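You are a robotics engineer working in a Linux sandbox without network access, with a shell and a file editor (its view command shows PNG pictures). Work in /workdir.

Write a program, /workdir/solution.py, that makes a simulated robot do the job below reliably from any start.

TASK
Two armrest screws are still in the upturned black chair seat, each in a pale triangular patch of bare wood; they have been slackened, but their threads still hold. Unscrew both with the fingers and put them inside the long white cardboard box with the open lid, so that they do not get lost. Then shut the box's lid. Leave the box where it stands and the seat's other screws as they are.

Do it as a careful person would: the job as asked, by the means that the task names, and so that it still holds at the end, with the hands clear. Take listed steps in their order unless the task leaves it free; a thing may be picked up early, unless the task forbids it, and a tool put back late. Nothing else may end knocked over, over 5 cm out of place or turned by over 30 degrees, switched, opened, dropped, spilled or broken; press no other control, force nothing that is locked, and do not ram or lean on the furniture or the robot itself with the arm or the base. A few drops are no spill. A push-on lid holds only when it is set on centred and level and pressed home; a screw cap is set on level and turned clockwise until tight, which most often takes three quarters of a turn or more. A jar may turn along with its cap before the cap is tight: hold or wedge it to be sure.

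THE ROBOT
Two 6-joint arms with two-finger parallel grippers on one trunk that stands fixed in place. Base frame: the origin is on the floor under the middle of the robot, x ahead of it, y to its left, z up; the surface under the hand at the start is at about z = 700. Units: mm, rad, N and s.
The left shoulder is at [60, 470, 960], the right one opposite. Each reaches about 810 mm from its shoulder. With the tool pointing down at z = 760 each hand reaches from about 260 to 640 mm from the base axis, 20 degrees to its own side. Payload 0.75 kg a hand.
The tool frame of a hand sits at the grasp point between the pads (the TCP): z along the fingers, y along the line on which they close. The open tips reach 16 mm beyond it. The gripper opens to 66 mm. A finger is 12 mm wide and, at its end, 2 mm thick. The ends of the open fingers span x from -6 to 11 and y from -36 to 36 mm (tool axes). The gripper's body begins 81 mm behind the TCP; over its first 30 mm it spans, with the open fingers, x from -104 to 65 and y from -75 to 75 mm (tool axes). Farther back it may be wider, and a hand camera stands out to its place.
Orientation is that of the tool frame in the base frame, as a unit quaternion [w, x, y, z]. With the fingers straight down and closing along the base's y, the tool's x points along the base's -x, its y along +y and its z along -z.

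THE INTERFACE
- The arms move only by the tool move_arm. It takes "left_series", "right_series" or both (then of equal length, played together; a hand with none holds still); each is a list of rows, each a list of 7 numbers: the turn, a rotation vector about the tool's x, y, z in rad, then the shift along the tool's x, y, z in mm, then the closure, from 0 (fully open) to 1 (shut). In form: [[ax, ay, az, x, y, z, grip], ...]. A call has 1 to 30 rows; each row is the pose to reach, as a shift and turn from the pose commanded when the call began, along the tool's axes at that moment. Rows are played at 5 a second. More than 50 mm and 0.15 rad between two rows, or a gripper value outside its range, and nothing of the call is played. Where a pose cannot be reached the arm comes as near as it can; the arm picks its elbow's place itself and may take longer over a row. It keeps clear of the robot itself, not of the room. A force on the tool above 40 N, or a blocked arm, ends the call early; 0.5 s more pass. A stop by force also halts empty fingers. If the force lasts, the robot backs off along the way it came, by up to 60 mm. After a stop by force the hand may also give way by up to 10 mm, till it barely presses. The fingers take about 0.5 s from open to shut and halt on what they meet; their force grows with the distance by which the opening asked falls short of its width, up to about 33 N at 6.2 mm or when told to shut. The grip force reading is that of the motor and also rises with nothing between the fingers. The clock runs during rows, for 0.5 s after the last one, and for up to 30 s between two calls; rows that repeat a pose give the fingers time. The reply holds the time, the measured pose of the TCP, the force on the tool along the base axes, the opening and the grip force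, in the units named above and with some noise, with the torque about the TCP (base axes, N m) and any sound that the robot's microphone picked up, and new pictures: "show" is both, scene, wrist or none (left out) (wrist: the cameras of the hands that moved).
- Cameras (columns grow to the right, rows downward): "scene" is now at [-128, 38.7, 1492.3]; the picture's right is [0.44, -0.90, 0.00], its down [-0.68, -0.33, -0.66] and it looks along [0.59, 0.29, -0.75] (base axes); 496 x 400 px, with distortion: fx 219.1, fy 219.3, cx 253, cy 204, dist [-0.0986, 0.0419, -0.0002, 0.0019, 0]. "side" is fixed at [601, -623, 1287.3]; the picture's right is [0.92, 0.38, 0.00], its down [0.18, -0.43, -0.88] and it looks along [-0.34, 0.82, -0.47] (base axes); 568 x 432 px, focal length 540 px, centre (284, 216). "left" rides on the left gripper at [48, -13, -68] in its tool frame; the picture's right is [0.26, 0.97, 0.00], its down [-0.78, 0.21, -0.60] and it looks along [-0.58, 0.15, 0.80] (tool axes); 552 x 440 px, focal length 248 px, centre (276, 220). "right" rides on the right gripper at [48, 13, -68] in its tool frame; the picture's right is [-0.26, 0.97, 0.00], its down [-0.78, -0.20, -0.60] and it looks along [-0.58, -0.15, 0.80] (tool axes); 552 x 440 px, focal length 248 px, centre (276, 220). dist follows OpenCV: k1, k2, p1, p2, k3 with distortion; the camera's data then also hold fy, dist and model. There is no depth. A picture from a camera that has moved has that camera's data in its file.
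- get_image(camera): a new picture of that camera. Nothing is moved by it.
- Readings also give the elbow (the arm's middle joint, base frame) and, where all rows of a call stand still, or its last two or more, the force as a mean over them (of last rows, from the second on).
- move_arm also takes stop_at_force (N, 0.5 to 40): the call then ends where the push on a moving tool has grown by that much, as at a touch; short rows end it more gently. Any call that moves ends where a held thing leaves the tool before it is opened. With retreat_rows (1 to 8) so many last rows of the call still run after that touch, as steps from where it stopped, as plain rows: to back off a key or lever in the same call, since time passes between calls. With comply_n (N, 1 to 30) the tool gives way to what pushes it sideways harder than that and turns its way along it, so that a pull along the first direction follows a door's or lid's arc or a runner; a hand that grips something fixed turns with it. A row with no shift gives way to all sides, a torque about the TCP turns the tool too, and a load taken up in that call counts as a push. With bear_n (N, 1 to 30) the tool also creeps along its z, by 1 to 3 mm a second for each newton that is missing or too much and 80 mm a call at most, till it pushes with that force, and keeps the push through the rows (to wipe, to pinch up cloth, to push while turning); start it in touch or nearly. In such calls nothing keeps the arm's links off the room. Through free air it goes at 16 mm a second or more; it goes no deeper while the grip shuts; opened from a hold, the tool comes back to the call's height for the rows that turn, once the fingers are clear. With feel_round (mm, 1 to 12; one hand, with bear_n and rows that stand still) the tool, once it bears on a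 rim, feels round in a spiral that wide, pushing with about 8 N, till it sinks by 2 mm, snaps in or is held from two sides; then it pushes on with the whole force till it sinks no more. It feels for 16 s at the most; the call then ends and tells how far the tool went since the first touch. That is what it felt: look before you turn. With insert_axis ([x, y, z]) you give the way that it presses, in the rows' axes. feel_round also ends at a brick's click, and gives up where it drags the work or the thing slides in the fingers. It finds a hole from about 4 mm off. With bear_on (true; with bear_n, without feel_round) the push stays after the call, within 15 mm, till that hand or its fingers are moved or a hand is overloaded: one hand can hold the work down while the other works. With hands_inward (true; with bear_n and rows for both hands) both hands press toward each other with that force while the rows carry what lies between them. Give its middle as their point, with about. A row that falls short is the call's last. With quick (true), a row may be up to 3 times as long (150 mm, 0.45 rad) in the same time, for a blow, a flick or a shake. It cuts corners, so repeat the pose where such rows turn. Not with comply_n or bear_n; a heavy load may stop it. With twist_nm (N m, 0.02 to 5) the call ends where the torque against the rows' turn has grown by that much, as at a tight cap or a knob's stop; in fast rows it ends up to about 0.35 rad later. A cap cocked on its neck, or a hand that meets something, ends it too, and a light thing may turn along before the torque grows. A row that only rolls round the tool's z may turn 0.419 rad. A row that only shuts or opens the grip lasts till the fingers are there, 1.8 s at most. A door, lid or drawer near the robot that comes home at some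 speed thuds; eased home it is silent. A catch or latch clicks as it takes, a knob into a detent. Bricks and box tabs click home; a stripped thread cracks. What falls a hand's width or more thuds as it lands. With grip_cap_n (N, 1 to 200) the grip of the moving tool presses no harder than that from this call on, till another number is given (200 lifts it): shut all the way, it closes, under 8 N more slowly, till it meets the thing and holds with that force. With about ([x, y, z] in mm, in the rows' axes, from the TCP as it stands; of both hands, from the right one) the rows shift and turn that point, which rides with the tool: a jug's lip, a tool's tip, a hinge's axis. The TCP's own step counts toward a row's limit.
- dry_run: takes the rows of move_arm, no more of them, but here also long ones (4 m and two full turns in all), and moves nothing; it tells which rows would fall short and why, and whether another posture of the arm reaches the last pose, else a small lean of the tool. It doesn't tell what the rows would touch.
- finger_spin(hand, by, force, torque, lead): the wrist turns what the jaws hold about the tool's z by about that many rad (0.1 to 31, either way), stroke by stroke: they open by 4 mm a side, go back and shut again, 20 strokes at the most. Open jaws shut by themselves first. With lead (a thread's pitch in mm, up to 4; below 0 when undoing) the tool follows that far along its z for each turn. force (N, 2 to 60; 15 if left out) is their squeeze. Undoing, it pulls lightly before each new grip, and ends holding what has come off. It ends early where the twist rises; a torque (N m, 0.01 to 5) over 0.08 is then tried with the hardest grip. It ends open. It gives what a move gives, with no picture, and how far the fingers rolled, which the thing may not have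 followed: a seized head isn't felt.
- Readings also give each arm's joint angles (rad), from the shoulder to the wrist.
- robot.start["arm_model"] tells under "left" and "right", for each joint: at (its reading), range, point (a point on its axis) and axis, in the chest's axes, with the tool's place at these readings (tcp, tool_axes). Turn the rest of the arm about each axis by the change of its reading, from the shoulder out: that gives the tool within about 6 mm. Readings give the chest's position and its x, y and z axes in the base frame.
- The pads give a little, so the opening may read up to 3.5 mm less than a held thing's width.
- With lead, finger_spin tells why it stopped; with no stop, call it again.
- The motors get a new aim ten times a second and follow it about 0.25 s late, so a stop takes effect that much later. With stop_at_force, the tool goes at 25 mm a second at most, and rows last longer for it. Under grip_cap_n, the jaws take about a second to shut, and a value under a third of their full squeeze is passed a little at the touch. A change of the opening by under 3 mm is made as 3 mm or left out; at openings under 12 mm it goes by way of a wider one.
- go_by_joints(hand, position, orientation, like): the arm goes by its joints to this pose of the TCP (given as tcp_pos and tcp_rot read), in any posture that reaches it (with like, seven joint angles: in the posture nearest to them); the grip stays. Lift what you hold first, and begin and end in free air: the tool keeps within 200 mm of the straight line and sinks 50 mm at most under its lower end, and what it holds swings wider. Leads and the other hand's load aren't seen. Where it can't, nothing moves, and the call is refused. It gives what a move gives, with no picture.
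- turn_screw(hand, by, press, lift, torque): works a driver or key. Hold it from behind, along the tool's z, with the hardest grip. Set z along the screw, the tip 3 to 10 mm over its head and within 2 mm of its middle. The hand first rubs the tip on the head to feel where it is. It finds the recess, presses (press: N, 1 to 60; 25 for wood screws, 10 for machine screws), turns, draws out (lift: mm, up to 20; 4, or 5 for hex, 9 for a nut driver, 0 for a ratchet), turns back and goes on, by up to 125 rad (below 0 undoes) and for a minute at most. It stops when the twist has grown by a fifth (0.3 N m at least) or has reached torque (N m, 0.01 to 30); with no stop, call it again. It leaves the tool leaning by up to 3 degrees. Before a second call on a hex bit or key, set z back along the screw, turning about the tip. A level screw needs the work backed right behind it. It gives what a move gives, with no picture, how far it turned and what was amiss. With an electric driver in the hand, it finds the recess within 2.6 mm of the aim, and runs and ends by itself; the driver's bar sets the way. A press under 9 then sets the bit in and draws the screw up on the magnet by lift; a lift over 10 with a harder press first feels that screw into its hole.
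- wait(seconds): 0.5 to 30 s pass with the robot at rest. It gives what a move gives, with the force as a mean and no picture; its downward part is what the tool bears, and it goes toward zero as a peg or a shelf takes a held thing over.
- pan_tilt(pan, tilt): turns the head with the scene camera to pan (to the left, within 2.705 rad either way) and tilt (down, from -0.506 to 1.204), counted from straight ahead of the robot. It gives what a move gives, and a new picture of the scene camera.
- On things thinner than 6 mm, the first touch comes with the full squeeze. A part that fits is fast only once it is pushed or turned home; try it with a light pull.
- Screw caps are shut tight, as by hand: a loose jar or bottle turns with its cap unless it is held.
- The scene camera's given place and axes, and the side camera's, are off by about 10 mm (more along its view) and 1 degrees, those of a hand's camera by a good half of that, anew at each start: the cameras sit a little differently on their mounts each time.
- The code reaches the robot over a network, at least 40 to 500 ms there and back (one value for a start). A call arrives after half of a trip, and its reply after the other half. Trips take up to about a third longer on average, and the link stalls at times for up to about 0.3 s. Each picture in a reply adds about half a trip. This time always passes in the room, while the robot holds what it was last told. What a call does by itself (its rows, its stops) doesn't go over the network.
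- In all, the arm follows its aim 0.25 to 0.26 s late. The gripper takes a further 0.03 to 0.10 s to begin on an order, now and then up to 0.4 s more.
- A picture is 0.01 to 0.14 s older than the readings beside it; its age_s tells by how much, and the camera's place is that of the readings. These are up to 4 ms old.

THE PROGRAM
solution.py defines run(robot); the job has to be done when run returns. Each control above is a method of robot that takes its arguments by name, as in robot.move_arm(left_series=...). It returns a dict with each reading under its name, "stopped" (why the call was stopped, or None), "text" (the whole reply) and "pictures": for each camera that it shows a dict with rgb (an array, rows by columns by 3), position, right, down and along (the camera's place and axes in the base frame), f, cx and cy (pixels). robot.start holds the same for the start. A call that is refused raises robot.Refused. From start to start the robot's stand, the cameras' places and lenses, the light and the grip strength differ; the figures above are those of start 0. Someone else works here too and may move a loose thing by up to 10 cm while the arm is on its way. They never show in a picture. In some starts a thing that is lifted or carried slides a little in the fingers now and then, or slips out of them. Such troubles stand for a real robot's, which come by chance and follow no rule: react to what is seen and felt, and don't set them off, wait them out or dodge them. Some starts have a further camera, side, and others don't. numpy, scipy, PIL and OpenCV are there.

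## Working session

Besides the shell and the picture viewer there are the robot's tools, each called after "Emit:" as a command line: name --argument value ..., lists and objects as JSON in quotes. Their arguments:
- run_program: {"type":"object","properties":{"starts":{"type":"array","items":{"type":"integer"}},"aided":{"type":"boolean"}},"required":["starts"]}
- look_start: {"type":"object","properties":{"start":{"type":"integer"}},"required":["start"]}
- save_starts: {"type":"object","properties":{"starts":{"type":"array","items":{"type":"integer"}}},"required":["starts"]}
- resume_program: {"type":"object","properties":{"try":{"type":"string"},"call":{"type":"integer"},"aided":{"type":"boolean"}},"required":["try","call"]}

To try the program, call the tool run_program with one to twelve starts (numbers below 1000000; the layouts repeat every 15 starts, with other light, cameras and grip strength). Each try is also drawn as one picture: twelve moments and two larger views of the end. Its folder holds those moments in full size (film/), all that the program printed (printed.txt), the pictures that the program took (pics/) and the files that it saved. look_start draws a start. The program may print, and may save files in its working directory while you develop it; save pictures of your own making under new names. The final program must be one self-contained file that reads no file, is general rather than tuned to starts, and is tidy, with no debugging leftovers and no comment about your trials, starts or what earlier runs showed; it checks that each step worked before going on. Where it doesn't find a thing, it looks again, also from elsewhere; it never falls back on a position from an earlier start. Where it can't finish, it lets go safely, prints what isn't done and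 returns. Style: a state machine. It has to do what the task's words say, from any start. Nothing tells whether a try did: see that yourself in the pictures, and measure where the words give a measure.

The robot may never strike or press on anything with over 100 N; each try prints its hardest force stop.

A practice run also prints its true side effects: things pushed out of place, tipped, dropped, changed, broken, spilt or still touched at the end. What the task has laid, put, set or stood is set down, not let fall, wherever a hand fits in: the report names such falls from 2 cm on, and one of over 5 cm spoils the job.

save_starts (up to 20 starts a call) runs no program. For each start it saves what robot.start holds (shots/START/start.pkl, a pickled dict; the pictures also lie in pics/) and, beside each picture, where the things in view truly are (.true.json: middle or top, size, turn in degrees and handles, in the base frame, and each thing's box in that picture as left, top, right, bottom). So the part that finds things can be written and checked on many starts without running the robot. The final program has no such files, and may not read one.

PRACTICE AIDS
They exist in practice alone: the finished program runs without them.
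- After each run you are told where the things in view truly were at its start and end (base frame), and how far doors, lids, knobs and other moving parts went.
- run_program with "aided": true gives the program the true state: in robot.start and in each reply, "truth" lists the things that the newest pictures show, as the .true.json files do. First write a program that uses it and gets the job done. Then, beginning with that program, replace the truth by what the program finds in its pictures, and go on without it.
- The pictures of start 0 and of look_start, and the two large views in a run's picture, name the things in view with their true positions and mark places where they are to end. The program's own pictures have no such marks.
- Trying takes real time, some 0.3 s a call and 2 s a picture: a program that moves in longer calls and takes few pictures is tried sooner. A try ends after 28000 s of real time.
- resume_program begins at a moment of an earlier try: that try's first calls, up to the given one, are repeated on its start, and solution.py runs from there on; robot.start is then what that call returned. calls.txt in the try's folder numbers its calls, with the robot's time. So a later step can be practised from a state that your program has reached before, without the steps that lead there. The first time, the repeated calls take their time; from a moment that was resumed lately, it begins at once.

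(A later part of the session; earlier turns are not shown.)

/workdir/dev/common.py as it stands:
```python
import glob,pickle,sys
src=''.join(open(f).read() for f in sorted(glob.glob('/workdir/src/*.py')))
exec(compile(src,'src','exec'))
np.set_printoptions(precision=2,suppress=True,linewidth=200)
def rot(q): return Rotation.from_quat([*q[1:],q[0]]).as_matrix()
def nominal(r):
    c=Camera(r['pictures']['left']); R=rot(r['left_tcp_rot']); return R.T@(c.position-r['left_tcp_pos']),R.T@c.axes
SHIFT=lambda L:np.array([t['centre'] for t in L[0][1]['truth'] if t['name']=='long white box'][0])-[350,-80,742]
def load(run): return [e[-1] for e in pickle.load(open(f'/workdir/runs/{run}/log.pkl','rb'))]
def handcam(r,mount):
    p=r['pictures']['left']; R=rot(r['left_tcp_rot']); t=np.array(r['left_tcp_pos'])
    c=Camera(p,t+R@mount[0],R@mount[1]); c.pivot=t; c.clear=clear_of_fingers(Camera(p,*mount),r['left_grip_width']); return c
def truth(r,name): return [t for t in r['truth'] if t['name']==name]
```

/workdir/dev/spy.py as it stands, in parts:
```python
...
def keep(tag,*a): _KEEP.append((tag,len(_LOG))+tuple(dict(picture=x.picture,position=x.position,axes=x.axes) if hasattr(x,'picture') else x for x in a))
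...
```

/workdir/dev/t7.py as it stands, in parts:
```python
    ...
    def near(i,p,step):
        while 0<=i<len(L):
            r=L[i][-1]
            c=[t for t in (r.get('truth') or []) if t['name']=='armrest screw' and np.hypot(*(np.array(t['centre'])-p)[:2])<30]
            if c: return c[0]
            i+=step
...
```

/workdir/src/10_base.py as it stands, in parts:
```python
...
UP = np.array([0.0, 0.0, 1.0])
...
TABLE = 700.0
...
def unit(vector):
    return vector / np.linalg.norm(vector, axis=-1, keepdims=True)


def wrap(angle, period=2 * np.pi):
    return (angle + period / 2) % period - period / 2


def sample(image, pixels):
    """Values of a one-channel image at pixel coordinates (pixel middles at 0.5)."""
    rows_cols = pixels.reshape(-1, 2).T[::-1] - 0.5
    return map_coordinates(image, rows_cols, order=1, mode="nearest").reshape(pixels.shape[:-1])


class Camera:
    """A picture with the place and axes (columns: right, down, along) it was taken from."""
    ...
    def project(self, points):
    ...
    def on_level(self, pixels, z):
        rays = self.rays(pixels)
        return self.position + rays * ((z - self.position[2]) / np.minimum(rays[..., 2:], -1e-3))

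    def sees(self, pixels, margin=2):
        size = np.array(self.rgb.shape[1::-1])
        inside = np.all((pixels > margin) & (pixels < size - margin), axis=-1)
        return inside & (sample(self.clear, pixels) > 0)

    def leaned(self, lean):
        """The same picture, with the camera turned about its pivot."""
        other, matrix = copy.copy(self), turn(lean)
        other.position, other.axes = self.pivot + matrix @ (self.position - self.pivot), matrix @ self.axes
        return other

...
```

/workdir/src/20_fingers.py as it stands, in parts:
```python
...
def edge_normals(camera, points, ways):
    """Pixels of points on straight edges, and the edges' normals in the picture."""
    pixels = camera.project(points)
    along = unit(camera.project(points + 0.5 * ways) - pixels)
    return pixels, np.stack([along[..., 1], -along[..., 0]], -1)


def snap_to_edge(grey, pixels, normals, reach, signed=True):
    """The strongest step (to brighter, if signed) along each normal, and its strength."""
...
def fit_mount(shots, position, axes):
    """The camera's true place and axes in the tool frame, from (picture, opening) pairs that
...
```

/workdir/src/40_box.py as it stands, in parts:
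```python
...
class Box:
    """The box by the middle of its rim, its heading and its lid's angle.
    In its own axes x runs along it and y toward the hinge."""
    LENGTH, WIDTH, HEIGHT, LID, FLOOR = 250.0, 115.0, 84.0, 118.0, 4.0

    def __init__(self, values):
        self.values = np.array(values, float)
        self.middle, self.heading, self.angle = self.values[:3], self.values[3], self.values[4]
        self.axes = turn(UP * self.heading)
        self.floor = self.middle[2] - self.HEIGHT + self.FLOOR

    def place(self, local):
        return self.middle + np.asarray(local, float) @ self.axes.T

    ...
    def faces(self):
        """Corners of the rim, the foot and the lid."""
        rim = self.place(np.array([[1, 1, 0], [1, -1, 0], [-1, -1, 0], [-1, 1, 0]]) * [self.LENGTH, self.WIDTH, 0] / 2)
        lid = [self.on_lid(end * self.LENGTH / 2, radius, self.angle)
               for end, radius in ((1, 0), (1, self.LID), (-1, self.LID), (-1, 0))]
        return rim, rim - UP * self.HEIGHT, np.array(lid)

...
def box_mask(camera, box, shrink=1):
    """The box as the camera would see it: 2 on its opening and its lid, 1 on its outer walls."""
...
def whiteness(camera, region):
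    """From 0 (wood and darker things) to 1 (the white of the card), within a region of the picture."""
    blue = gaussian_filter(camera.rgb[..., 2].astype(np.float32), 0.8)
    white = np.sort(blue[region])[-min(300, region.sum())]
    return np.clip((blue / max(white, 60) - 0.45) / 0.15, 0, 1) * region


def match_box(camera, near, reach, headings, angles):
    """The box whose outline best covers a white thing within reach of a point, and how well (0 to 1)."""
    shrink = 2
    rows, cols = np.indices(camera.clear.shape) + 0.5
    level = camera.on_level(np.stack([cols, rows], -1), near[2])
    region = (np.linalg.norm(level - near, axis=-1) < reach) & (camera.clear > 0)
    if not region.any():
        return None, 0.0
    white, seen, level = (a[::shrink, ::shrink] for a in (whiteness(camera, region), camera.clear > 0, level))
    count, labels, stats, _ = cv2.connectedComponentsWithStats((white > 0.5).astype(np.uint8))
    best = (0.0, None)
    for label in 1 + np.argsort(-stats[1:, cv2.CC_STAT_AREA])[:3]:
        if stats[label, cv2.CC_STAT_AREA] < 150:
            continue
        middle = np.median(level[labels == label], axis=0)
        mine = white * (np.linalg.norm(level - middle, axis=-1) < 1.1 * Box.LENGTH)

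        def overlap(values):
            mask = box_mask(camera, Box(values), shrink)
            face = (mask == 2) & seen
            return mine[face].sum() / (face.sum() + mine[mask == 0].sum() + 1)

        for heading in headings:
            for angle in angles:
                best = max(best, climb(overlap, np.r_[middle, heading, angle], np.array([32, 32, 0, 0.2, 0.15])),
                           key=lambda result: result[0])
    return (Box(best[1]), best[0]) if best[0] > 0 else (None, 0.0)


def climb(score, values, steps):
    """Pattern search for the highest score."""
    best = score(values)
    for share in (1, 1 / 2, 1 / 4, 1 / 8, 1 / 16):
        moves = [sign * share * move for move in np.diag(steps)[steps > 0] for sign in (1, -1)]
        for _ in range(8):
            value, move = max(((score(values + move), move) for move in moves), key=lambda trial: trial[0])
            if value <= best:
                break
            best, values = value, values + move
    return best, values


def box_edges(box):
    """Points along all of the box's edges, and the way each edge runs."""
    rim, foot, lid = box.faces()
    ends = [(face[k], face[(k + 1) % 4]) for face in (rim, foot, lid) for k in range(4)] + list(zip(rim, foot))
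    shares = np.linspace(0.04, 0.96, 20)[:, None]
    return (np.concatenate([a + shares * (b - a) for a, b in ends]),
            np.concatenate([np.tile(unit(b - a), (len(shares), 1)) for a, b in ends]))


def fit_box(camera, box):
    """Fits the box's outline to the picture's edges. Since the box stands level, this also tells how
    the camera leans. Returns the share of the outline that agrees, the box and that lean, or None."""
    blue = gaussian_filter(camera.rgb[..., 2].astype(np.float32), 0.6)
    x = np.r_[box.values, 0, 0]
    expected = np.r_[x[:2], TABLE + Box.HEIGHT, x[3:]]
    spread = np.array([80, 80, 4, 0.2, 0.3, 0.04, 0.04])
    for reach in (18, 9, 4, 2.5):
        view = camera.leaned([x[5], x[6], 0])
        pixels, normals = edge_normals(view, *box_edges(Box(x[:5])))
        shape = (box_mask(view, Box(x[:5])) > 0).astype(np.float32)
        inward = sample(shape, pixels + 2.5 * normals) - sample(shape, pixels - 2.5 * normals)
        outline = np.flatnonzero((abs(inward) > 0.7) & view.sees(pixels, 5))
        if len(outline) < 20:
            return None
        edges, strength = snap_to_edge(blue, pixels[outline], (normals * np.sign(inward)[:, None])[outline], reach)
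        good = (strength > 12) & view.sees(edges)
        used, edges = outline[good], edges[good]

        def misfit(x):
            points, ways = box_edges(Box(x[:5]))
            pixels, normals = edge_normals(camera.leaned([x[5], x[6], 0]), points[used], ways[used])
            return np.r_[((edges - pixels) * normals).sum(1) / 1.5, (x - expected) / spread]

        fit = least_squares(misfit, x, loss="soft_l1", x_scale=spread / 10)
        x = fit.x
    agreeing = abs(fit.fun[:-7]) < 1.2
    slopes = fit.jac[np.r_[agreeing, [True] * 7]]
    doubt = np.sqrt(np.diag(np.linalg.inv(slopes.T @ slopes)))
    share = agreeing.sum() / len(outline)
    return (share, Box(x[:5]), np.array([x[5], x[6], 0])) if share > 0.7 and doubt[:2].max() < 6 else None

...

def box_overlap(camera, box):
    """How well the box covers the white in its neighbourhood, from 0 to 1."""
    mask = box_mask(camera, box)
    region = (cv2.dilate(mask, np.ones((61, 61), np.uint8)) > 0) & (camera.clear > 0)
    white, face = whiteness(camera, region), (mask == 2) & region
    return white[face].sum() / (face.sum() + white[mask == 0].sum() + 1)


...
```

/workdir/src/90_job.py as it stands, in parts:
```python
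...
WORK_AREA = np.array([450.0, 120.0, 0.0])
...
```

View /tmp/m.png

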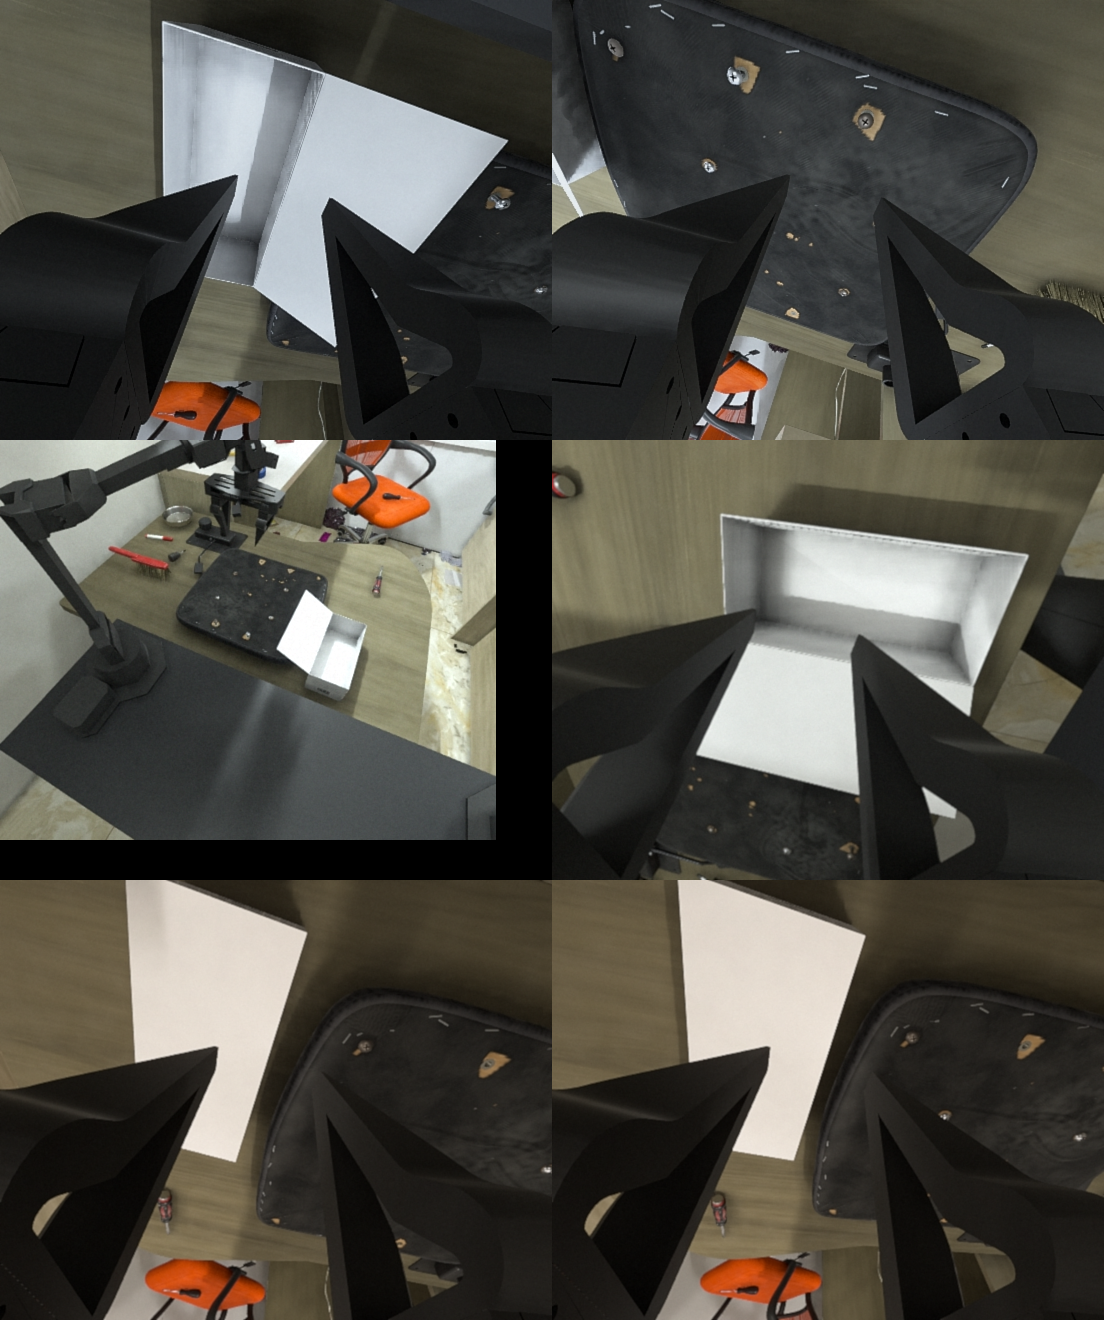

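```bash
cd /workdir && cat > dev/t8.py <<'E'
exec(open('/workdir/dev/common.py').read())
from PIL import Image
def views(pattern):
    """(run, index, camera without lean, true box values) for each kept box picture"""
    for d in sorted(glob.glob('/workdir/runs/'+pattern)):
        L=pickle.load(open(d+'/log.pkl','rb')); K=pickle.load(open(d+'/keep.pkl','rb'))
        m=[l for l in open(d+'/out.txt') if l.startswith('mount')]
        first=[i for i,e in enumerate(L) if i and 'left' in (e[-1].get('pictures') or {})][0]
        mount=fit_mount([(L[first][-1]['pictures']['left'],L[first][-1]['left_grip_width'])],*nominal(L[0][-1]))
        for k in K:
            if k[0]!='box': continue
            r=L[k[1]-1][-1]; b=l=None
            for e in L[:k[1]]:
                b=(truth(e[-1],'long white box') or [b])[0] if e[-1].get('truth') else b
                l=(truth(e[-1],'long white box lid') or [l])[0] if e[-1].get('truth') else l
            yield d.split('/')[-1],k[1]-1,handcam(r,mount),np.array([*b['centre'][:2],784,0,np.radians(l['now'])])
def draw(cam,box,scale=2):
    im=cv2.resize(cam.rgb,None,fx=scale,fy=scale,interpolation=cv2.INTER_CUBIC)
    for p in cam.project(box_edges(box)[0])*scale: cv2.circle(im,tuple(int(v) for v in p),1,(255,0,0),-1)
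    return im
if __name__=='__main__':
    V=list(views('020_*'))+list(views('019_*'))
    pickle.dump([(a,b,c.__dict__,d) for a,b,c,d in V],open('/tmp/views.pkl','wb'))
    for run,i,cam,t in V:
        f=fit_box(cam,Box(t))
        print(run,i,f and (round(f[0],2),(f[1].values-t)[:3],np.degrees((f[1].values-t)[3:]),np.degrees(f[2])))
E
python3 dev/t8.py
```

```text
020_start0 8 (np.float64(1.0), array([ 4.52,  0.35, -1.45]), array([-0.14,  1.06]), array([-3.34,  1.62,  0.  ]))
020_start0 47 (np.float64(0.96), array([ 4.97,  2.02, -2.36]), array([ 0.  , -0.33]), array([-2.58,  1.74,  0.  ]))
020_start0 65 (np.float64(1.0), array([ 4.58,  1.97, -2.05]), array([0.04, 0.2 ]), array([-2.75,  2.01,  0.  ]))
020_start0 113 (np.float64(0.98), array([ 4.6 ,  1.79, -1.86]), array([0.  , 0.23]), array([-2.69,  1.93,  0.  ]))
020_start0 130 (np.float64(1.0), array([ 4.4 ,  1.71, -1.92]), array([0.01, 0.21]), array([-2.69,  1.93,  0.  ]))
020_start0 141 (np.float64(1.0), array([7.18, 3.71, 1.14]), array([ 0.67, -0.81]), array([-1.94,  1.15,  0.  ]))
020_start10 9 (np.float64(1.0), array([-0.57,  4.88,  2.42]), array([ 1.5 , -5.07]), array([ 3.24, -1.98,  0.  ]))
020_start3 8 (np.float64(0.84), array([-0.05, 34.89,  2.24]), array([ -0.17, -10.89]), array([8.92, 2.07, 0.  ]))
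020_start4 8 (np.float64(1.0), array([1.05, 0.36, 1.43]), array([-0.52,  0.19]), array([-0.93, -0.55,  0.  ]))
020_start4 51 (np.float64(0.97), array([ 1.45, -0.67,  0.82]), array([-0.57, -1.29]), array([-1.  , -0.94,  0.  ]))
020_start4 62 (np.float64(1.0), array([ 1.45, -4.17,  2.89]), array([-0.54,  2.56]), array([-2.63, -0.92,  0.  ]))
020_start4 107 (np.float64(0.98), array([ 3.53, -4.58,  0.85]), array([-0.37, -1.24]), array([-2.3 , -1.64,  0.  ]))
020_start4 120 (np.float64(1.0), array([0.87, 0.43, 1.52]), array([-0.5 ,  0.12]), array([-0.73, -0.45,  0.  ]))
020_start4 130 (np.float64(1.0), array([ 4.35, -1.99,  6.97]), array([-0.34, -0.97]), array([-1.4 , -1.75,  0.  ]))
020_start5 8 (np.float64(1.0), array([ -3.38, -12.88,  -1.68]), array([-2.15,  0.75]), array([-0.33,  3.13,  0.  ]))
020_start5 53 (np.float64(1.0), array([ -3.59, -13.52,  -1.41]), array([-2.4 ,  0.64]), array([-0.56,  3.1 ,  0.  ]))
020_start6 8 (np.float64(1.0), array([-0.36, -4.67,  1.73]), array([-2.75, -0.36]), array([-1.41,  2.13,  0.  ]))
020_start6 49 (np.float64(1.0), array([-0.66, -5.2 ,  1.86]), array([-2.74, -0.57]), array([-1.82,  2.17,  0.  ]))
020_start6 66 (np.float64(1.0), array([-0.57, -5.32,  2.44]), array([-2.74,  0.07]), array([-1.67,  2.15,  0.  ]))
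020_start6 116 (np.float64(1.0), array([  0.97, -13.41,   4.62]), array([-2.58,  3.16]), array([-4.55,  1.33,  0.  ]))
020_start6 134 (np.float64(1.0), array([-0.28, -6.75,  2.89]), array([-2.78,  0.97]), array([-2.17,  1.87,  0.  ]))
020_start6 145 (np.float64(1.0), array([ 1.25, -5.26,  3.83]), array([-2.08,  0.29]), array([-1.52,  1.81,  0.  ]))
020_start7 8 (np.float64(1.0), array([5.06, 7.96, 2.81]), array([3.65, 0.57]), array([-0.46, -2.56,  0.  ]))
020_start7 48 (np.float64(1.0), array([ 1.88, 21.67, -0.07]), array([ 3.58, -6.6 ]), array([ 4.33, -0.98,  0.  ]))
020_start7 60 (np.float64(0.88), array([ 3.77, 23.82, -1.78]), array([ 3.87, -6.64]), array([ 4.87, -0.8 ,  0.  ]))
020_start7 99 (np.float64(0.98), array([ 1.62, 24.48, -1.72]), array([ 3.25, -4.97]), array([ 5.01, -0.42,  0.  ]))
020_start7 112 (np.float64(0.87), array([ 4.23, 26.25, -1.7 ]), array([ 2.18, -7.63]), array([ 5.89, -0.76,  0.  ]))
020_start7 122 (np.float64(0.98), array([ 1.49,  5.63, -4.14]), array([0.3 , 5.91]), array([-1.47, -0.84,  0.  ]))
020_start7 132 (np.float64(0.94), array([-0.43, 13.71, -5.9 ]), array([-0.97,  5.78]), array([ 1.26, -0.13,  0.  ]))
020_start7 143 (np.float64(0.92), array([-1.6 , 13.17, -6.69]), array([-2.03,  7.24]), array([1.  , 0.27, 0.  ]))
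020_start7 154 None
020_start8 8 (np.float64(1.0), array([0.74, 0.96, 2.39]), array([-0.84,  0.01]), array([-0.62, -0.88,  0.  ]))
020_start8 47 (np.float64(1.0), array([ 1.09, -0.56,  2.52]), array([-0.78, -0.21]), array([-1.  , -1.12,  0.  ]))
020_start8 64 (np.float64(1.0), array([0.73, 0.26, 2.67]), array([-0.85,  0.34]), array([-0.73, -1.03,  0.  ]))
020_start8 107 (np.float64(1.0), array([ 1.87, -4.47,  3.7 ]), array([-0.86,  1.76]), array([-2.24, -1.49,  0.  ]))
020_start8 122 (np.float64(1.0), array([ 1.07, -0.74,  3.03]), array([-0.84,  0.72]), array([-1.  , -1.17,  0.  ]))
020_start8 132 (np.float64(1.0), array([ 4.72, -1.89,  8.71]), array([-0.69, -1.12]), array([-1.17, -2.43,  0.  ]))
019_start0 8 (np.float64(1.0), array([ 4.48,  0.65, -1.51]), array([-0.15,  0.86]), array([-3.24,  1.66,  0.  ]))
019_start0 49 (np.float64(0.98), array([ 3.76,  3.21, -2.36]), array([-0.18, -0.25]), array([-2.18,  2.12,  0.  ]))
019_start0 65 (np.float64(1.0), array([ 4.22,  2.07, -2.02]), array([-0.02,  0.15]), array([-2.76,  2.04,  0.  ]))
019_start0 112 (np.float64(0.84), array([ 3.56,  5.86, -2.9 ]), array([-0.35, -1.15]), array([-1.33,  2.12,  0.  ]))
019_start1 8 (np.float64(1.0), array([-0.89, 11.01, -1.53]), array([-2.6 , -2.42]), array([ 1.39, -3.  ,  0.  ]))
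019_start1 55 (np.float64(1.0), array([-1.22,  7.13, -0.18]), array([-2.71, -0.82]), array([ 0.43, -3.03,  0.  ]))
019_start1 70 (np.float64(1.0), array([-0.33,  4.58,  0.58]), array([-2.51,  0.21]), array([-0.33, -3.63,  0.  ]))
019_start1 109 (np.float64(0.99), array([ 0.82, -1.11,  2.48]), array([-2.61,  2.99]), array([-2.29, -3.94,  0.  ]))
019_start1 125 (np.float64(1.0), array([-0.38,  3.73,  1.29]), array([-2.68,  0.67]), array([-0.65, -3.97,  0.  ]))
019_start1 136 (np.float64(1.0), array([0.35, 2.58, 2.79]), array([-2.87,  0.96]), array([-0.51, -4.07,  0.  ]))
019_start2 8 (np.float64(1.0), array([-1.95, -8.59,  4.46]), array([-1.2 ,  1.32]), array([ 0.63, -1.42,  0.  ]))
019_start2 47 (np.float64(1.0), array([-4.17,  0.71,  2.4 ]), array([-1.39, -1.83]), array([ 4.01, -0.49,  0.  ]))
019_start2 62 (np.float64(0.94), array([-4.32,  6.19,  0.43]), array([-1.32, -5.26]), array([6.38, 0.08, 0.  ]))
019_start2 102 (np.float64(1.0), array([-4.95,  3.8 ,  1.44]), array([-1.47, -2.5 ]), array([4.97, 0.15, 0.  ]))
019_start2 116 (np.float64(0.98), array([-4.1 ,  5.23,  0.2 ]), array([-1.31, -4.82]), array([6.01, 0.15, 0.  ]))
019_start2 127 (np.float64(1.0), array([ -5.35, -13.64,   0.45]), array([-1.23,  6.11]), array([-1.31,  0.21,  0.  ]))
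```

```bash
cd /workdir && cat > /tmp/t.py <<'E'
exec(open('/workdir/dev/t8.py').read().split("if __name__")[0])
V=pickle.load(open('/tmp/views.pkl','rb'))
def cam(d): c=Camera.__new__(Camera); c.__dict__=d; return c
ims=[]
for run,i,c,t in V:
    if (run,i) in (('020_start3',8),('020_start7',60),('019_start2',62),('020_start6',116)):
        c=cam(c); f=fit_box(c,Box(t)); ims.append(draw(c.leaned(f[2]),f[1],1.5)[:520,120:])
cv2.imwrite('/tmp/m.png',np.vstack([np.hstack(ims[:2]),np.hstack(ims[2:])])[...,::-1])
E
python3 /tmp/t.py
```

```text
(no output)
```

View /tmp/m.png

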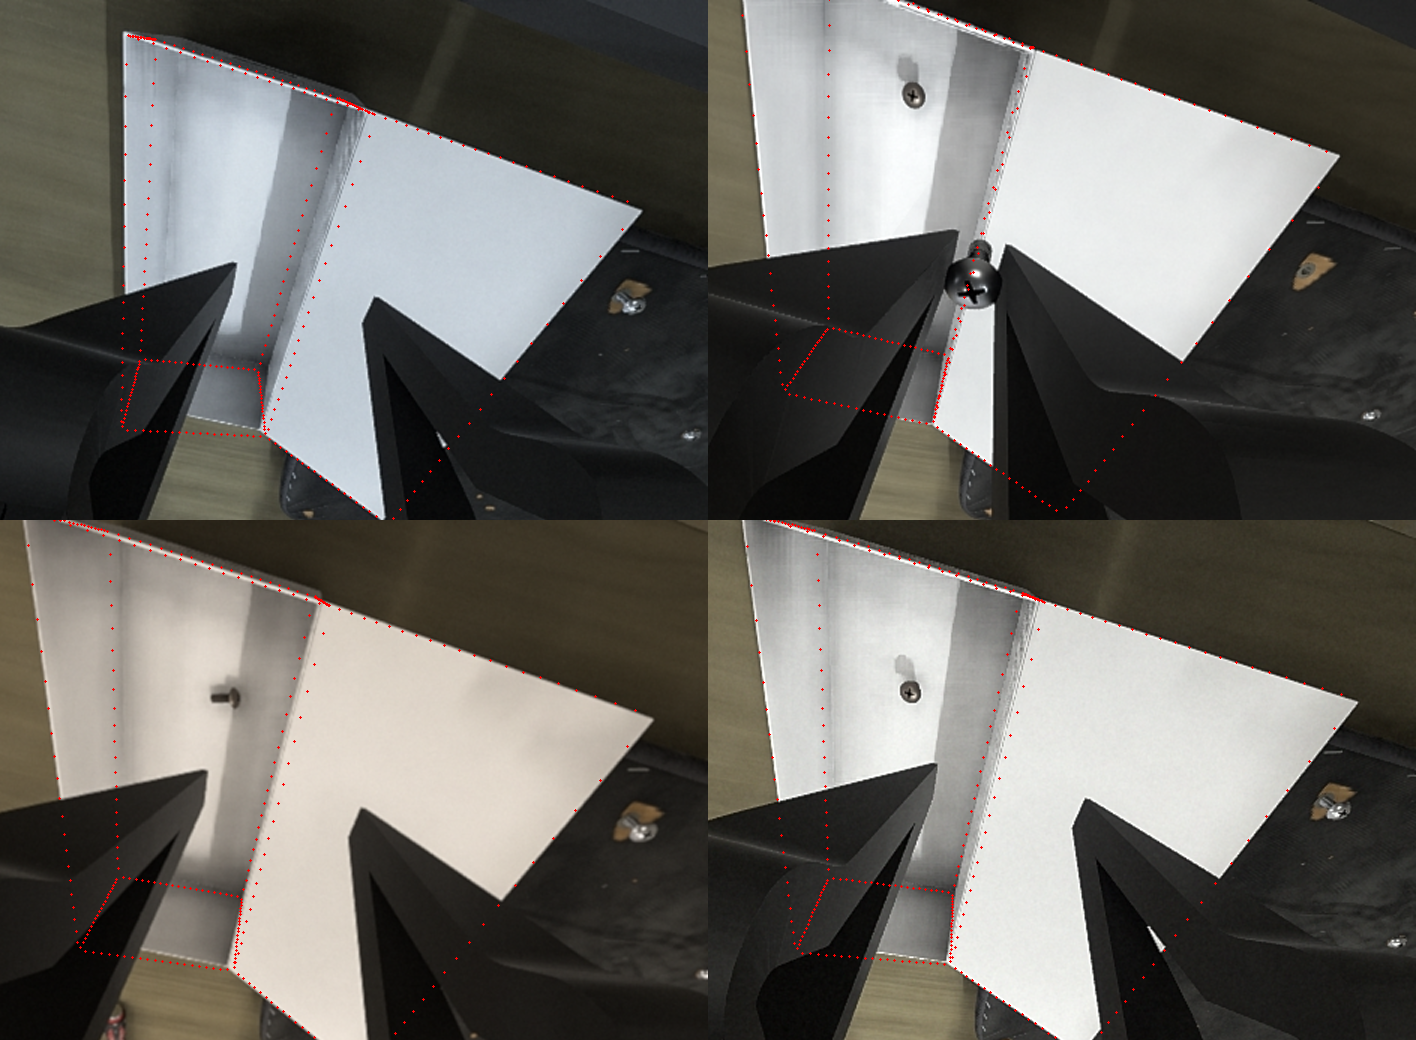

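```bash
cd /workdir && python3 - <<'E'
s=open('src/40_box.py').read()
s=s.replace("""    LENGTH, WIDTH, HEIGHT, LID, FLOOR = 250.0, 115.0, 84.0, 118.0, 4.0
""","""    LENGTH, WIDTH, HEIGHT, LID, FLOOR = 250.0, 115.0, 84.0, 118.0, 4.0
    SHUT, OPEN = 0.0, np.radians(150)  # the two angles at which the lid rests
""")
a=s.index("def box_edges"); b=s.index("def box_overlap")
s=s[:a]+'''def box_edges(box):
    """Points along the edges of the rim and the lid, and the way each edge runs."""
    rim, _, lid = box.faces()
    ends = [(face[k], face[(k + 1) % 4]) for face in (rim, lid) for k in range(4)]
    shares = np.linspace(0.04, 0.96, 20)[:, None]
    return (np.concatenate([a + shares * (b - a) for a, b in ends]),
            np.concatenate([np.tile(unit(b - a), (len(shares), 1)) for a, b in ends]))


def fit_box(camera, box):
    """Fits the outline of the box's white faces to the picture's edges. Since the box stands level, this also
    tells how the camera leans. Returns the share of the outline that agrees, the box and that lean, or None."""
    blue = gaussian_filter(camera.rgb[..., 2].astype(np.float32), 0.6)
    x = np.r_[box.values, 0, 0]
    expected = np.r_[x[:2], TABLE + Box.HEIGHT, x[3:]]
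    spread = np.array([80, 80, 3, 0.2, 0.003, 0.03, 0.03])
    for reach in (18, 9, 4, 2.5):
        view = camera.leaned([x[5], x[6], 0])
        pixels, normals = edge_normals(view, *box_edges(Box(x[:5])))
        shape = (box_mask(view, Box(x[:5])) == 2).astype(np.float32)
        inward = sample(shape, pixels + 2.5 * normals) - sample(shape, pixels - 2.5 * normals)
        outline = np.flatnonzero((abs(inward) > 0.7) & view.sees(pixels, 5))
        if len(outline) < 20:
            return None
        edges, strength = snap_to_edge(blue, pixels[outline], (normals * np.sign(inward)[:, None])[outline], reach)
        good = (strength > 12) & view.sees(edges)
        used, edges = outline[good], edges[good]

        def misfit(x):
            points, ways = box_edges(Box(x[:5]))
            pixels, normals = edge_normals(camera.leaned([x[5], x[6], 0]), points[used], ways[used])
            return np.r_[((edges - pixels) * normals).sum(1) / 1.5, (x - expected) / spread]

        fit = least_squares(misfit, x, loss="soft_l1", x_scale=spread / 10)
        x = fit.x
    agreeing = abs(fit.fun[:-7]) < 1.2
    slopes = fit.jac[np.r_[agreeing, [True] * 7]]
    doubt = np.sqrt(np.diag(np.linalg.inv(slopes.T @ slopes)))
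    share = agreeing.sum() / len(outline)
    return (share, Box(x[:5]), np.array([x[5], x[6], 0])) if share > 0.7 and doubt[:2].max() < 6 else None


def see_box(camera, known, angles):
    """The box in a hand camera's picture, near where it was last seen, and the camera's lean."""
    guesses = [Box(np.r_[known.values[:4], angle]) for angle in angles]
    guesses.append(match_box(camera, known.middle, 400, [known.heading], angles)[0])
    fits = [fit for fit in (fit_box(camera, guess) for guess in guesses if guess) if fit]
    fits = [fit for fit in fits if box_overlap(camera.leaned(fit[2]), fit[1]) > 0.8]
    return max(fits, key=lambda fit: fit[0])[1:] if fits else None


'''+s[b:]
s=s.replace("np.array([32, 32, 0, 0.2, 0.15])","np.array([32, 32, 0, 0.2, 0])")
open('src/40_box.py','w').write(s)
E
cat > dev/t9.py <<'E'
exec(open('/workdir/dev/t8.py').read().split("if __name__")[0])
V=pickle.load(open('/tmp/views.pkl','rb'))
def cam(d): c=Camera.__new__(Camera); c.__dict__=d; return c
for run,i,c,t in V:
    c=cam(c); f=fit_box(c,Box(t))
    print(run,i,f and (float(round(f[0],2)),*(f[1].values-t)[:3].round().astype(int).tolist(),np.degrees((f[1].values-t)[3:]).round(1).tolist(),np.degrees(f[2])[:2].round(1).tolist(),round(float(box_overlap(c.leaned(f[2]),f[1])),2)))
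E
python3 dev/t9.py
```

```text
020_start0 8 (1.0, 4, 3, -2, [-0.2, -0.0], [-2.6, 1.9], 0.94)
020_start0 47 (0.98, 4, 4, -2, [-0.1, -0.0], [-2.1, 2.1], 0.97)
020_start0 65 (1.0, 4, 2, -2, [0.0, -0.0], [-2.6, 2.0], 0.94)
020_start0 113 (0.98, 4, 4, -2, [-0.1, -0.0], [-2.0, 2.2], 0.96)
020_start0 130 (1.0, 4, 2, -2, [-0.0, -0.0], [-2.5, 2.0], 0.93)
020_start0 141 (1.0, 6, 4, 0, [0.5, -0.0], [-1.7, 1.5], 0.99)
020_start10 9 (1.0, 0, 0, 2, [1.4, -0.0], [1.0, -2.0], 0.84)
020_start3 8 (1.0, 4, 6, 1, [0.3, -0.0], [-1.9, -0.4], 0.93)
020_start4 8 (1.0, 1, 1, 1, [-0.5, -0.0], [-0.7, -0.5], 0.94)
020_start4 51 (0.98, 0, 2, 1, [-0.7, -0.0], [-0.4, -0.3], 0.97)
020_start4 62 (1.0, 1, 1, 1, [-0.6, -0.0], [-0.6, -0.4], 0.95)
020_start4 107 (0.98, 1, 2, 1, [-0.6, -0.0], [-0.3, -0.3], 0.97)
020_start4 120 (1.0, 1, 1, 1, [-0.5, -0.0], [-0.6, -0.4], 0.94)
020_start4 130 (1.0, 1, 3, 2, [-0.5, 0.0], [0.6, -0.5], 0.99)
020_start5 8 (1.0, -4, -12, -2, [-2.2, 0.0], [0.1, 3.2], 0.89)
020_start5 53 (1.0, -4, -12, -2, [-2.5, 0.0], [-0.0, 3.2], 0.96)
020_start6 8 (1.0, -1, -5, 2, [-2.8, -0.0], [-1.5, 2.2], 0.89)
020_start6 49 (1.0, -1, -4, 2, [-2.8, -0.0], [-1.4, 2.3], 0.96)
020_start6 66 (1.0, -1, -5, 2, [-2.8, -0.0], [-1.6, 2.2], 0.9)
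020_start6 116 (1.0, -1, -4, 2, [-2.9, -0.0], [-1.3, 2.3], 0.95)
020_start6 134 (1.0, -1, -5, 2, [-2.8, -0.0], [-1.5, 2.2], 0.91)
020_start6 145 (1.0, 1, -4, 3, [-2.2, 0.0], [-0.9, 1.9], 0.99)
020_start7 8 (1.0, 5, 9, 2, [3.6, -0.0], [-0.0, -2.4], 0.94)
020_start7 48 (1.0, 4, 10, 2, [3.7, -0.0], [0.2, -2.2], 0.97)
020_start7 60 (0.99, 6, 10, 2, [3.6, -0.0], [-0.1, -2.4], 0.93)
020_start7 99 (1.0, 5, 11, 2, [3.6, -0.0], [0.4, -2.2], 0.98)
020_start7 112 (1.0, 6, 10, 2, [1.9, -0.0], [-0.1, -2.5], 0.93)
020_start7 122 (1.0, 5, 12, 2, [0.3, 0.0], [1.4, -2.6], 0.99)
020_start7 132 (1.0, 5, 11, 4, [-0.9, 0.0], [0.7, -2.6], 1.0)
020_start7 143 (1.0, 5, 10, 4, [-1.9, 0.0], [0.5, -2.6], 0.99)
020_start7 154 (1.0, 5, 10, 4, [-3.0, 0.0], [0.5, -2.6], 0.99)
020_start8 8 (1.0, 1, 1, 2, [-0.9, -0.0], [-0.6, -0.9], 0.95)
020_start8 47 (1.0, 0, 2, 2, [-0.8, -0.0], [-0.2, -0.8], 0.98)
020_start8 64 (1.0, 1, 1, 2, [-0.9, -0.0], [-0.5, -1.0], 0.94)
020_start8 107 (1.0, 0, 2, 2, [-1.0, -0.0], [-0.2, -0.8], 0.98)
020_start8 122 (1.0, 1, 1, 3, [-0.9, -0.0], [-0.4, -1.0], 0.93)
020_start8 132 (1.0, 1, 3, 4, [-0.8, 0.0], [0.4, -1.2], 0.99)
019_start0 8 (1.0, 4, 3, -2, [-0.2, -0.0], [-2.5, 1.9], 0.94)
019_start0 49 (0.98, 3, 4, -2, [-0.2, -0.0], [-2.0, 2.2], 0.97)
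019_start0 65 (1.0, 4, 2, -2, [-0.0, -0.0], [-2.6, 2.1], 0.93)
019_start0 112 (0.98, 4, 4, -2, [-0.1, -0.0], [-2.1, 2.2], 0.95)
019_start1 8 (1.0, 0, 6, 0, [-2.6, -0.0], [-0.4, -3.5], 0.94)
019_start1 55 (1.0, -1, 6, 0, [-2.7, -0.0], [-0.0, -3.1], 0.97)
019_start1 70 (1.0, 0, 5, 0, [-2.5, 0.0], [-0.2, -3.6], 0.93)
019_start1 109 (1.0, -1, 6, 0, [-2.7, -0.0], [0.0, -3.3], 0.97)
019_start1 125 (1.0, -1, 5, 1, [-2.7, 0.0], [-0.1, -3.8], 0.93)
019_start1 136 (1.0, 0, 6, 2, [-2.9, 0.0], [0.9, -4.0], 0.99)
019_start2 8 (1.0, -3, -5, 3, [-1.4, 0.0], [2.0, -0.9], 0.96)
019_start2 47 (1.0, -3, -6, 3, [-1.3, 0.0], [1.7, -1.1], 0.97)
019_start2 62 (1.0, -3, -5, 3, [-1.2, 0.0], [1.9, -1.0], 0.94)
019_start2 102 (0.98, -3, -5, 3, [-1.2, 0.0], [1.7, -0.9], 0.97)
019_start2 116 (1.0, -3, -5, 3, [-1.1, 0.0], [1.9, -0.8], 0.94)
019_start2 127 (1.0, -3, -3, 4, [-1.3, 0.0], [2.9, -0.9], 0.99)
```

```bash
cd /workdir && python3 - <<'E'
s=open('src/40_box.py').read()
a=s.index("def match_box"); b=s.index("def climb")
s=s[:a]+'''def match_box(camera, near, reach, angles):
    """The box whose faces best cover a white thing within reach of a point, and how well (0 to 1)."""
    shrink = 2
    rows, cols = np.indices(camera.clear.shape) + 0.5
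    level = camera.on_level(np.stack([cols, rows], -1), near[2])
    region = (np.linalg.norm(level - near, axis=-1) < reach) & (camera.clear > 0)
    if not region.any():
        return None, 0.0
    white, seen, level = (a[::shrink, ::shrink] for a in (whiteness(camera, region), camera.clear > 0, level))
    _, labels, stats, _ = cv2.connectedComponentsWithStats((white > 0.5).astype(np.uint8))
    best = (0.0, None)
    for label in 1 + np.argsort(-stats[1:, cv2.CC_STAT_AREA])[:3]:
        if stats[label, cv2.CC_STAT_AREA] < 150:
            continue
        middle = np.median(level[labels == label], axis=0)
        mine = white * (np.linalg.norm(level - middle, axis=-1) < 1.1 * Box.LENGTH)

        def overlap(values):
            mask = box_mask(camera, Box(values), shrink)
            face = (mask == 2) & seen
            return mine[face].sum() / (face.sum() + mine[mask == 0].sum() + 1)

        def centred(values):
            face = (box_mask(camera, Box(values), shrink) == 2) & seen
            return values + np.r_[middle - np.median(level[face], axis=0), 0, 0] if face.any() else values

        starts = [centred(np.r_[middle, heading, angle]) for heading in np.arange(-12, 12) * np.pi / 12 for angle in angles]
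        for values in sorted(starts, key=overlap)[-6:]:
            best = max(best, climb(overlap, values, np.array([24, 24, 0, 0.15, 0])), key=lambda result: result[0])
    return (Box(best[1]), best[0]) if best[0] > 0 else (None, 0.0)


'''+s[b:]
a=s.index("def see_box"); b=s.index("def box_overlap")
s=s[:a]+'''def see_box(camera, known, angles):
    """The box in a hand camera's picture, where it was last seen or else nearby, and the camera's lean."""
    def guesses():
        yield from (Box(np.r_[known.values[:4], angle]) for angle in angles)
        matched, _ = match_box(camera, known.middle, 400, angles)
        if matched:
            period = np.pi if matched.angle == Box.SHUT else 2 * np.pi
            yield Box(np.r_[matched.middle, known.heading + wrap(matched.heading - known.heading, period), matched.angle])

    for guess in guesses():
        fit = fit_box(camera, guess)
        if fit and box_overlap(camera.leaned(fit[1]), fit[0]) > 0.8:
            return fit
    return None


'''+s[b:]
s=s.replace("""tells how the camera leans. Returns the share of the outline that agrees, the box and that lean, or None.""","""tells how the camera leans. Returns the box and that lean, or None if the outline does not agree.""")
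s=s.replace("""    share = agreeing.sum() / len(outline)
    return (share, Box(x[:5]), np.array([x[5], x[6], 0])) if share > 0.7 and doubt[:2].max() < 6 else None""","""    if agreeing.sum() < 0.85 * len(outline) or doubt[:2].max() > 6 or abs(x[2] - expected[2]) > 12:
        return None
    return Box(np.r_[x[:4], box.angle]), np.r_[x[5:], 0]""")
open('src/40_box.py','w').write(s)
E
cat > dev/t9.py <<'E'
exec(open('/workdir/dev/t8.py').read().split("if __name__")[0])
import time
V=pickle.load(open('/tmp/views.pkl','rb'))
def cam(d): c=Camera.__new__(Camera); c.__dict__=d; return c
rng=np.random.default_rng(0); bad=0
for run,i,c,t in V:
    c=cam(c); t[4]=Box.OPEN if t[4]>1 else 0; ref=fit_box(c,Box(t))
    if not ref: print(run,i,'no ref'); continue
    for k in range(3):
        g=t+np.r_[rng.normal(size=2)*(10,30,60)[k],0,rng.normal()*.2,0]; t0=time.time()
        f=see_box(c,Box(g),[Box.SHUT,Box.OPEN])
        if not f or abs((f[0].values-ref[0].values)*[1,1,1,60,60]).max()>3: print(run,i,g-t,f and (f[0].values-ref[0].values,np.degrees(f[1]-ref[1])),round(time.time()-t0,1))
for n in range(20):
    S=pickle.load(open(f'shots/{n}/start.pkl','rb')); t0=time.time()
    b,o=match_box(Camera(S['pictures']['scene']),WORK_AREA+UP*784,560,[Box.OPEN]); print(n,b.values,round(o,2),round(time.time()-t0,1))
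E
python3 dev/t9.py
```

```text
020_start0 65 [ 40.99 -19.96   0.     0.07   0.  ] None 0.4
020_start0 65 [54.21  5.64  0.   -0.15  0.  ] None 0.5
020_start0 130 [-6.54 -1.3   0.    0.16  0.  ] None 0.7
020_start0 130 [80.75 46.88  0.    0.05  0.  ] None 0.8
020_start3 8 [-132.21    3.12    0.      0.14    0.  ] None 0.4
020_start4 8 [  2.94 120.14   0.     0.04   0.  ] (array([ 1.61, 52.22,  9.72, -0.  , -2.62]), array([-29.57,  -0.22,   0.  ])) 0.1
020_start4 107 [ -4.93 -32.23   0.     0.17   0.  ] None 0.5
020_start4 107 [-76.82 -42.78   0.     0.12   0.  ] None 0.6
020_start5 8 [21.52 79.35  0.   -0.    0.  ] None 0.5
020_start5 53 [-70.96  36.86   0.     0.07   0.  ] None 0.6
020_start5 53 [25.43 22.27  0.    0.08  0.  ] None 0.7
020_start6 8 [ 3.19 -3.59  0.   -0.38  0.  ] None 0.4
020_start6 8 [ -3.27 -24.11   0.     0.22   0.  ] None 0.4
020_start6 49 [-143.89   30.78    0.     -0.06    0.  ] None 0.5
020_start6 116 [18.4  -4.57  0.   -0.29  0.  ] None 0.6
020_start6 116 [  61.73 -116.1     0.     -0.05    0.  ] None 0.5
020_start7 48 [ 4.07 69.31  0.   -0.16  0.  ] None 0.5
020_start7 48 [ 34.82 -11.73   0.     0.11   0.  ] None 0.5
020_start7 154 [27.56 10.41  0.   -0.16  0.  ] (array([-5.2 , -0.02, -0.18, -0.  ,  0.  ]), array([-0.04,  0.77,  0.  ])) 0.1
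019_start0 65 [20.27 -3.95  0.   -0.18  0.  ] None 0.7
019_start0 65 [44.24 -1.49  0.   -0.07  0.  ] None 0.8
019_start0 65 [13.13 50.69  0.    0.2   0.  ] None 0.8
019_start1 55 [-44.37 -26.     0.     0.02   0.  ] None 0.5
019_start1 55 [-47.77 -29.23   0.    -0.2    0.  ] None 0.5
019_start1 109 [-86.31 127.13   0.    -0.27   0.  ] None 0.5
019_start2 47 [ 9.54  5.44  0.   -0.03  0.  ] None 0.7
019_start2 62 [32.42 38.51  0.   -0.11  0.  ] None 0.5
019_start2 62 [ 6.39 33.78  0.   -0.    0.  ] None 0.4
019_start2 102 [-53.5   70.35   0.    -0.02   0.  ] None 0.6
019_start2 116 [  7.87 -12.97   0.    -0.39   0.  ] None 0.5
019_start2 116 [-31.47  34.4    0.     0.21   0.  ] None 0.4
019_start2 116 [ 19.92 -48.13   0.    -0.03   0.  ] None 0.4
0 [339.59 -72.33 784.     0.01   2.62] 0.91 0.3
1 [399.2   29.88 784.     0.04   2.62] 0.86 0.3
2 [404.86 -21.5  784.     0.     2.62] 0.85 0.3
3 [350.21 -81.81 784.    -0.01   2.62] 0.89 0.3
4 [402.9   13.9  784.    -0.01   2.62] 0.88 0.3
5 [384.36 -45.04 784.    -0.03   2.62] 0.87 0.3
6 [347.17 -95.99 784.    -0.01   2.62] 0.88 0.3
7 [410.99  27.66 784.     0.01   2.62] 0.82 0.3
8 [412.02 -25.27 784.     0.01   2.62] 0.86 0.3
9 [406.21  14.61 784.    -0.01   2.62] 0.83 0.3
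10 [411.27 -21.9  784.    -0.02   2.62] 0.82 0.3
11 [397.25 -31.16 784.     0.01   2.62] 0.86 0.3
12 [394.28 -30.4  784.     0.     2.62] 0.85 0.3
13 [393.   -32.9  784.     0.     2.62] 0.91 0.3
14 [382.84 -31.22 784.     0.04   2.62] 0.84 0.3
15 [344.1  -81.16 784.     0.     2.62] 0.91 0.3
16 [391.72  10.14 784.    -0.     2.62] 0.89 0.3
17 [397.63 -32.18 784.     0.01   2.62] 0.84 0.3
18 [365.01 -83.61 784.     0.03   2.62] 0.89 0.3
19 [426.85   2.23 784.     0.     2.62] 0.87 0.3
```

```bash
cd /workdir && python3 - <<'E'
s=open('src/40_box.py').read()
s=s.replace("def match_box(camera, near, reach, angles):","def match_box(camera, near, reach, headings, angles):")
s=s.replace("for heading in np.arange(-12, 12) * np.pi / 12 for angle in angles]","for heading in headings for angle in angles]")
a=s.index("def see_box"); b=s.index("def box_overlap")
s=s[:a]+'''def see_box(camera, known, angles):
    """The box in a hand camera's picture, where it was last seen or else nearby, and the camera's lean."""
    def guesses():
        yield from (Box(np.r_[known.values[:4], angle]) for angle in angles)
        for angle in angles:
            yield match_box(camera, known.middle, 400, known.heading + np.array([-0.25, 0, 0.25]), [angle])[0]

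    for guess in filter(None, guesses()):
        fit = fit_box(camera, guess)
        if fit and box_overlap(camera.leaned(fit[1]), fit[0]) > 0.8:
            return fit
    return None


'''+s[b:]
s=s.replace("for reach in (18, 9, 4, 2.5):","for reach in (20, 14, 8, 4, 2.5):")
s=s.replace("or abs(x[2] - expected[2]) > 12:","or abs(x[2] - expected[2]) > 12 \\\n            or np.hypot(*x[5:]) > 0.13:")
open('src/40_box.py','w').write(s)
s=open('dev/t9.py').read()
s=s[:s.index("for n in range(20)")]
open('dev/t9.py','w').write(s)
E
python3 dev/t9.py
```

```text
020_start5 53 [25.43 22.27  0.    0.08  0.  ] (array([2.3 , 2.95, 4.85, 0.01, 0.  ]), array([ 0.08, -0.79,  0.  ])) 0.3
020_start7 154 [27.56 10.41  0.   -0.16  0.  ] (array([-5.12, -0.03, -0.07, -0.  ,  0.  ]), array([-0.04,  0.73,  0.  ])) 0.1
019_start0 65 [13.13 50.69  0.    0.2   0.  ] (array([2.23, 0.3 , 3.43, 0.01, 0.  ]), array([-0.55, -0.99,  0.  ])) 0.3
```

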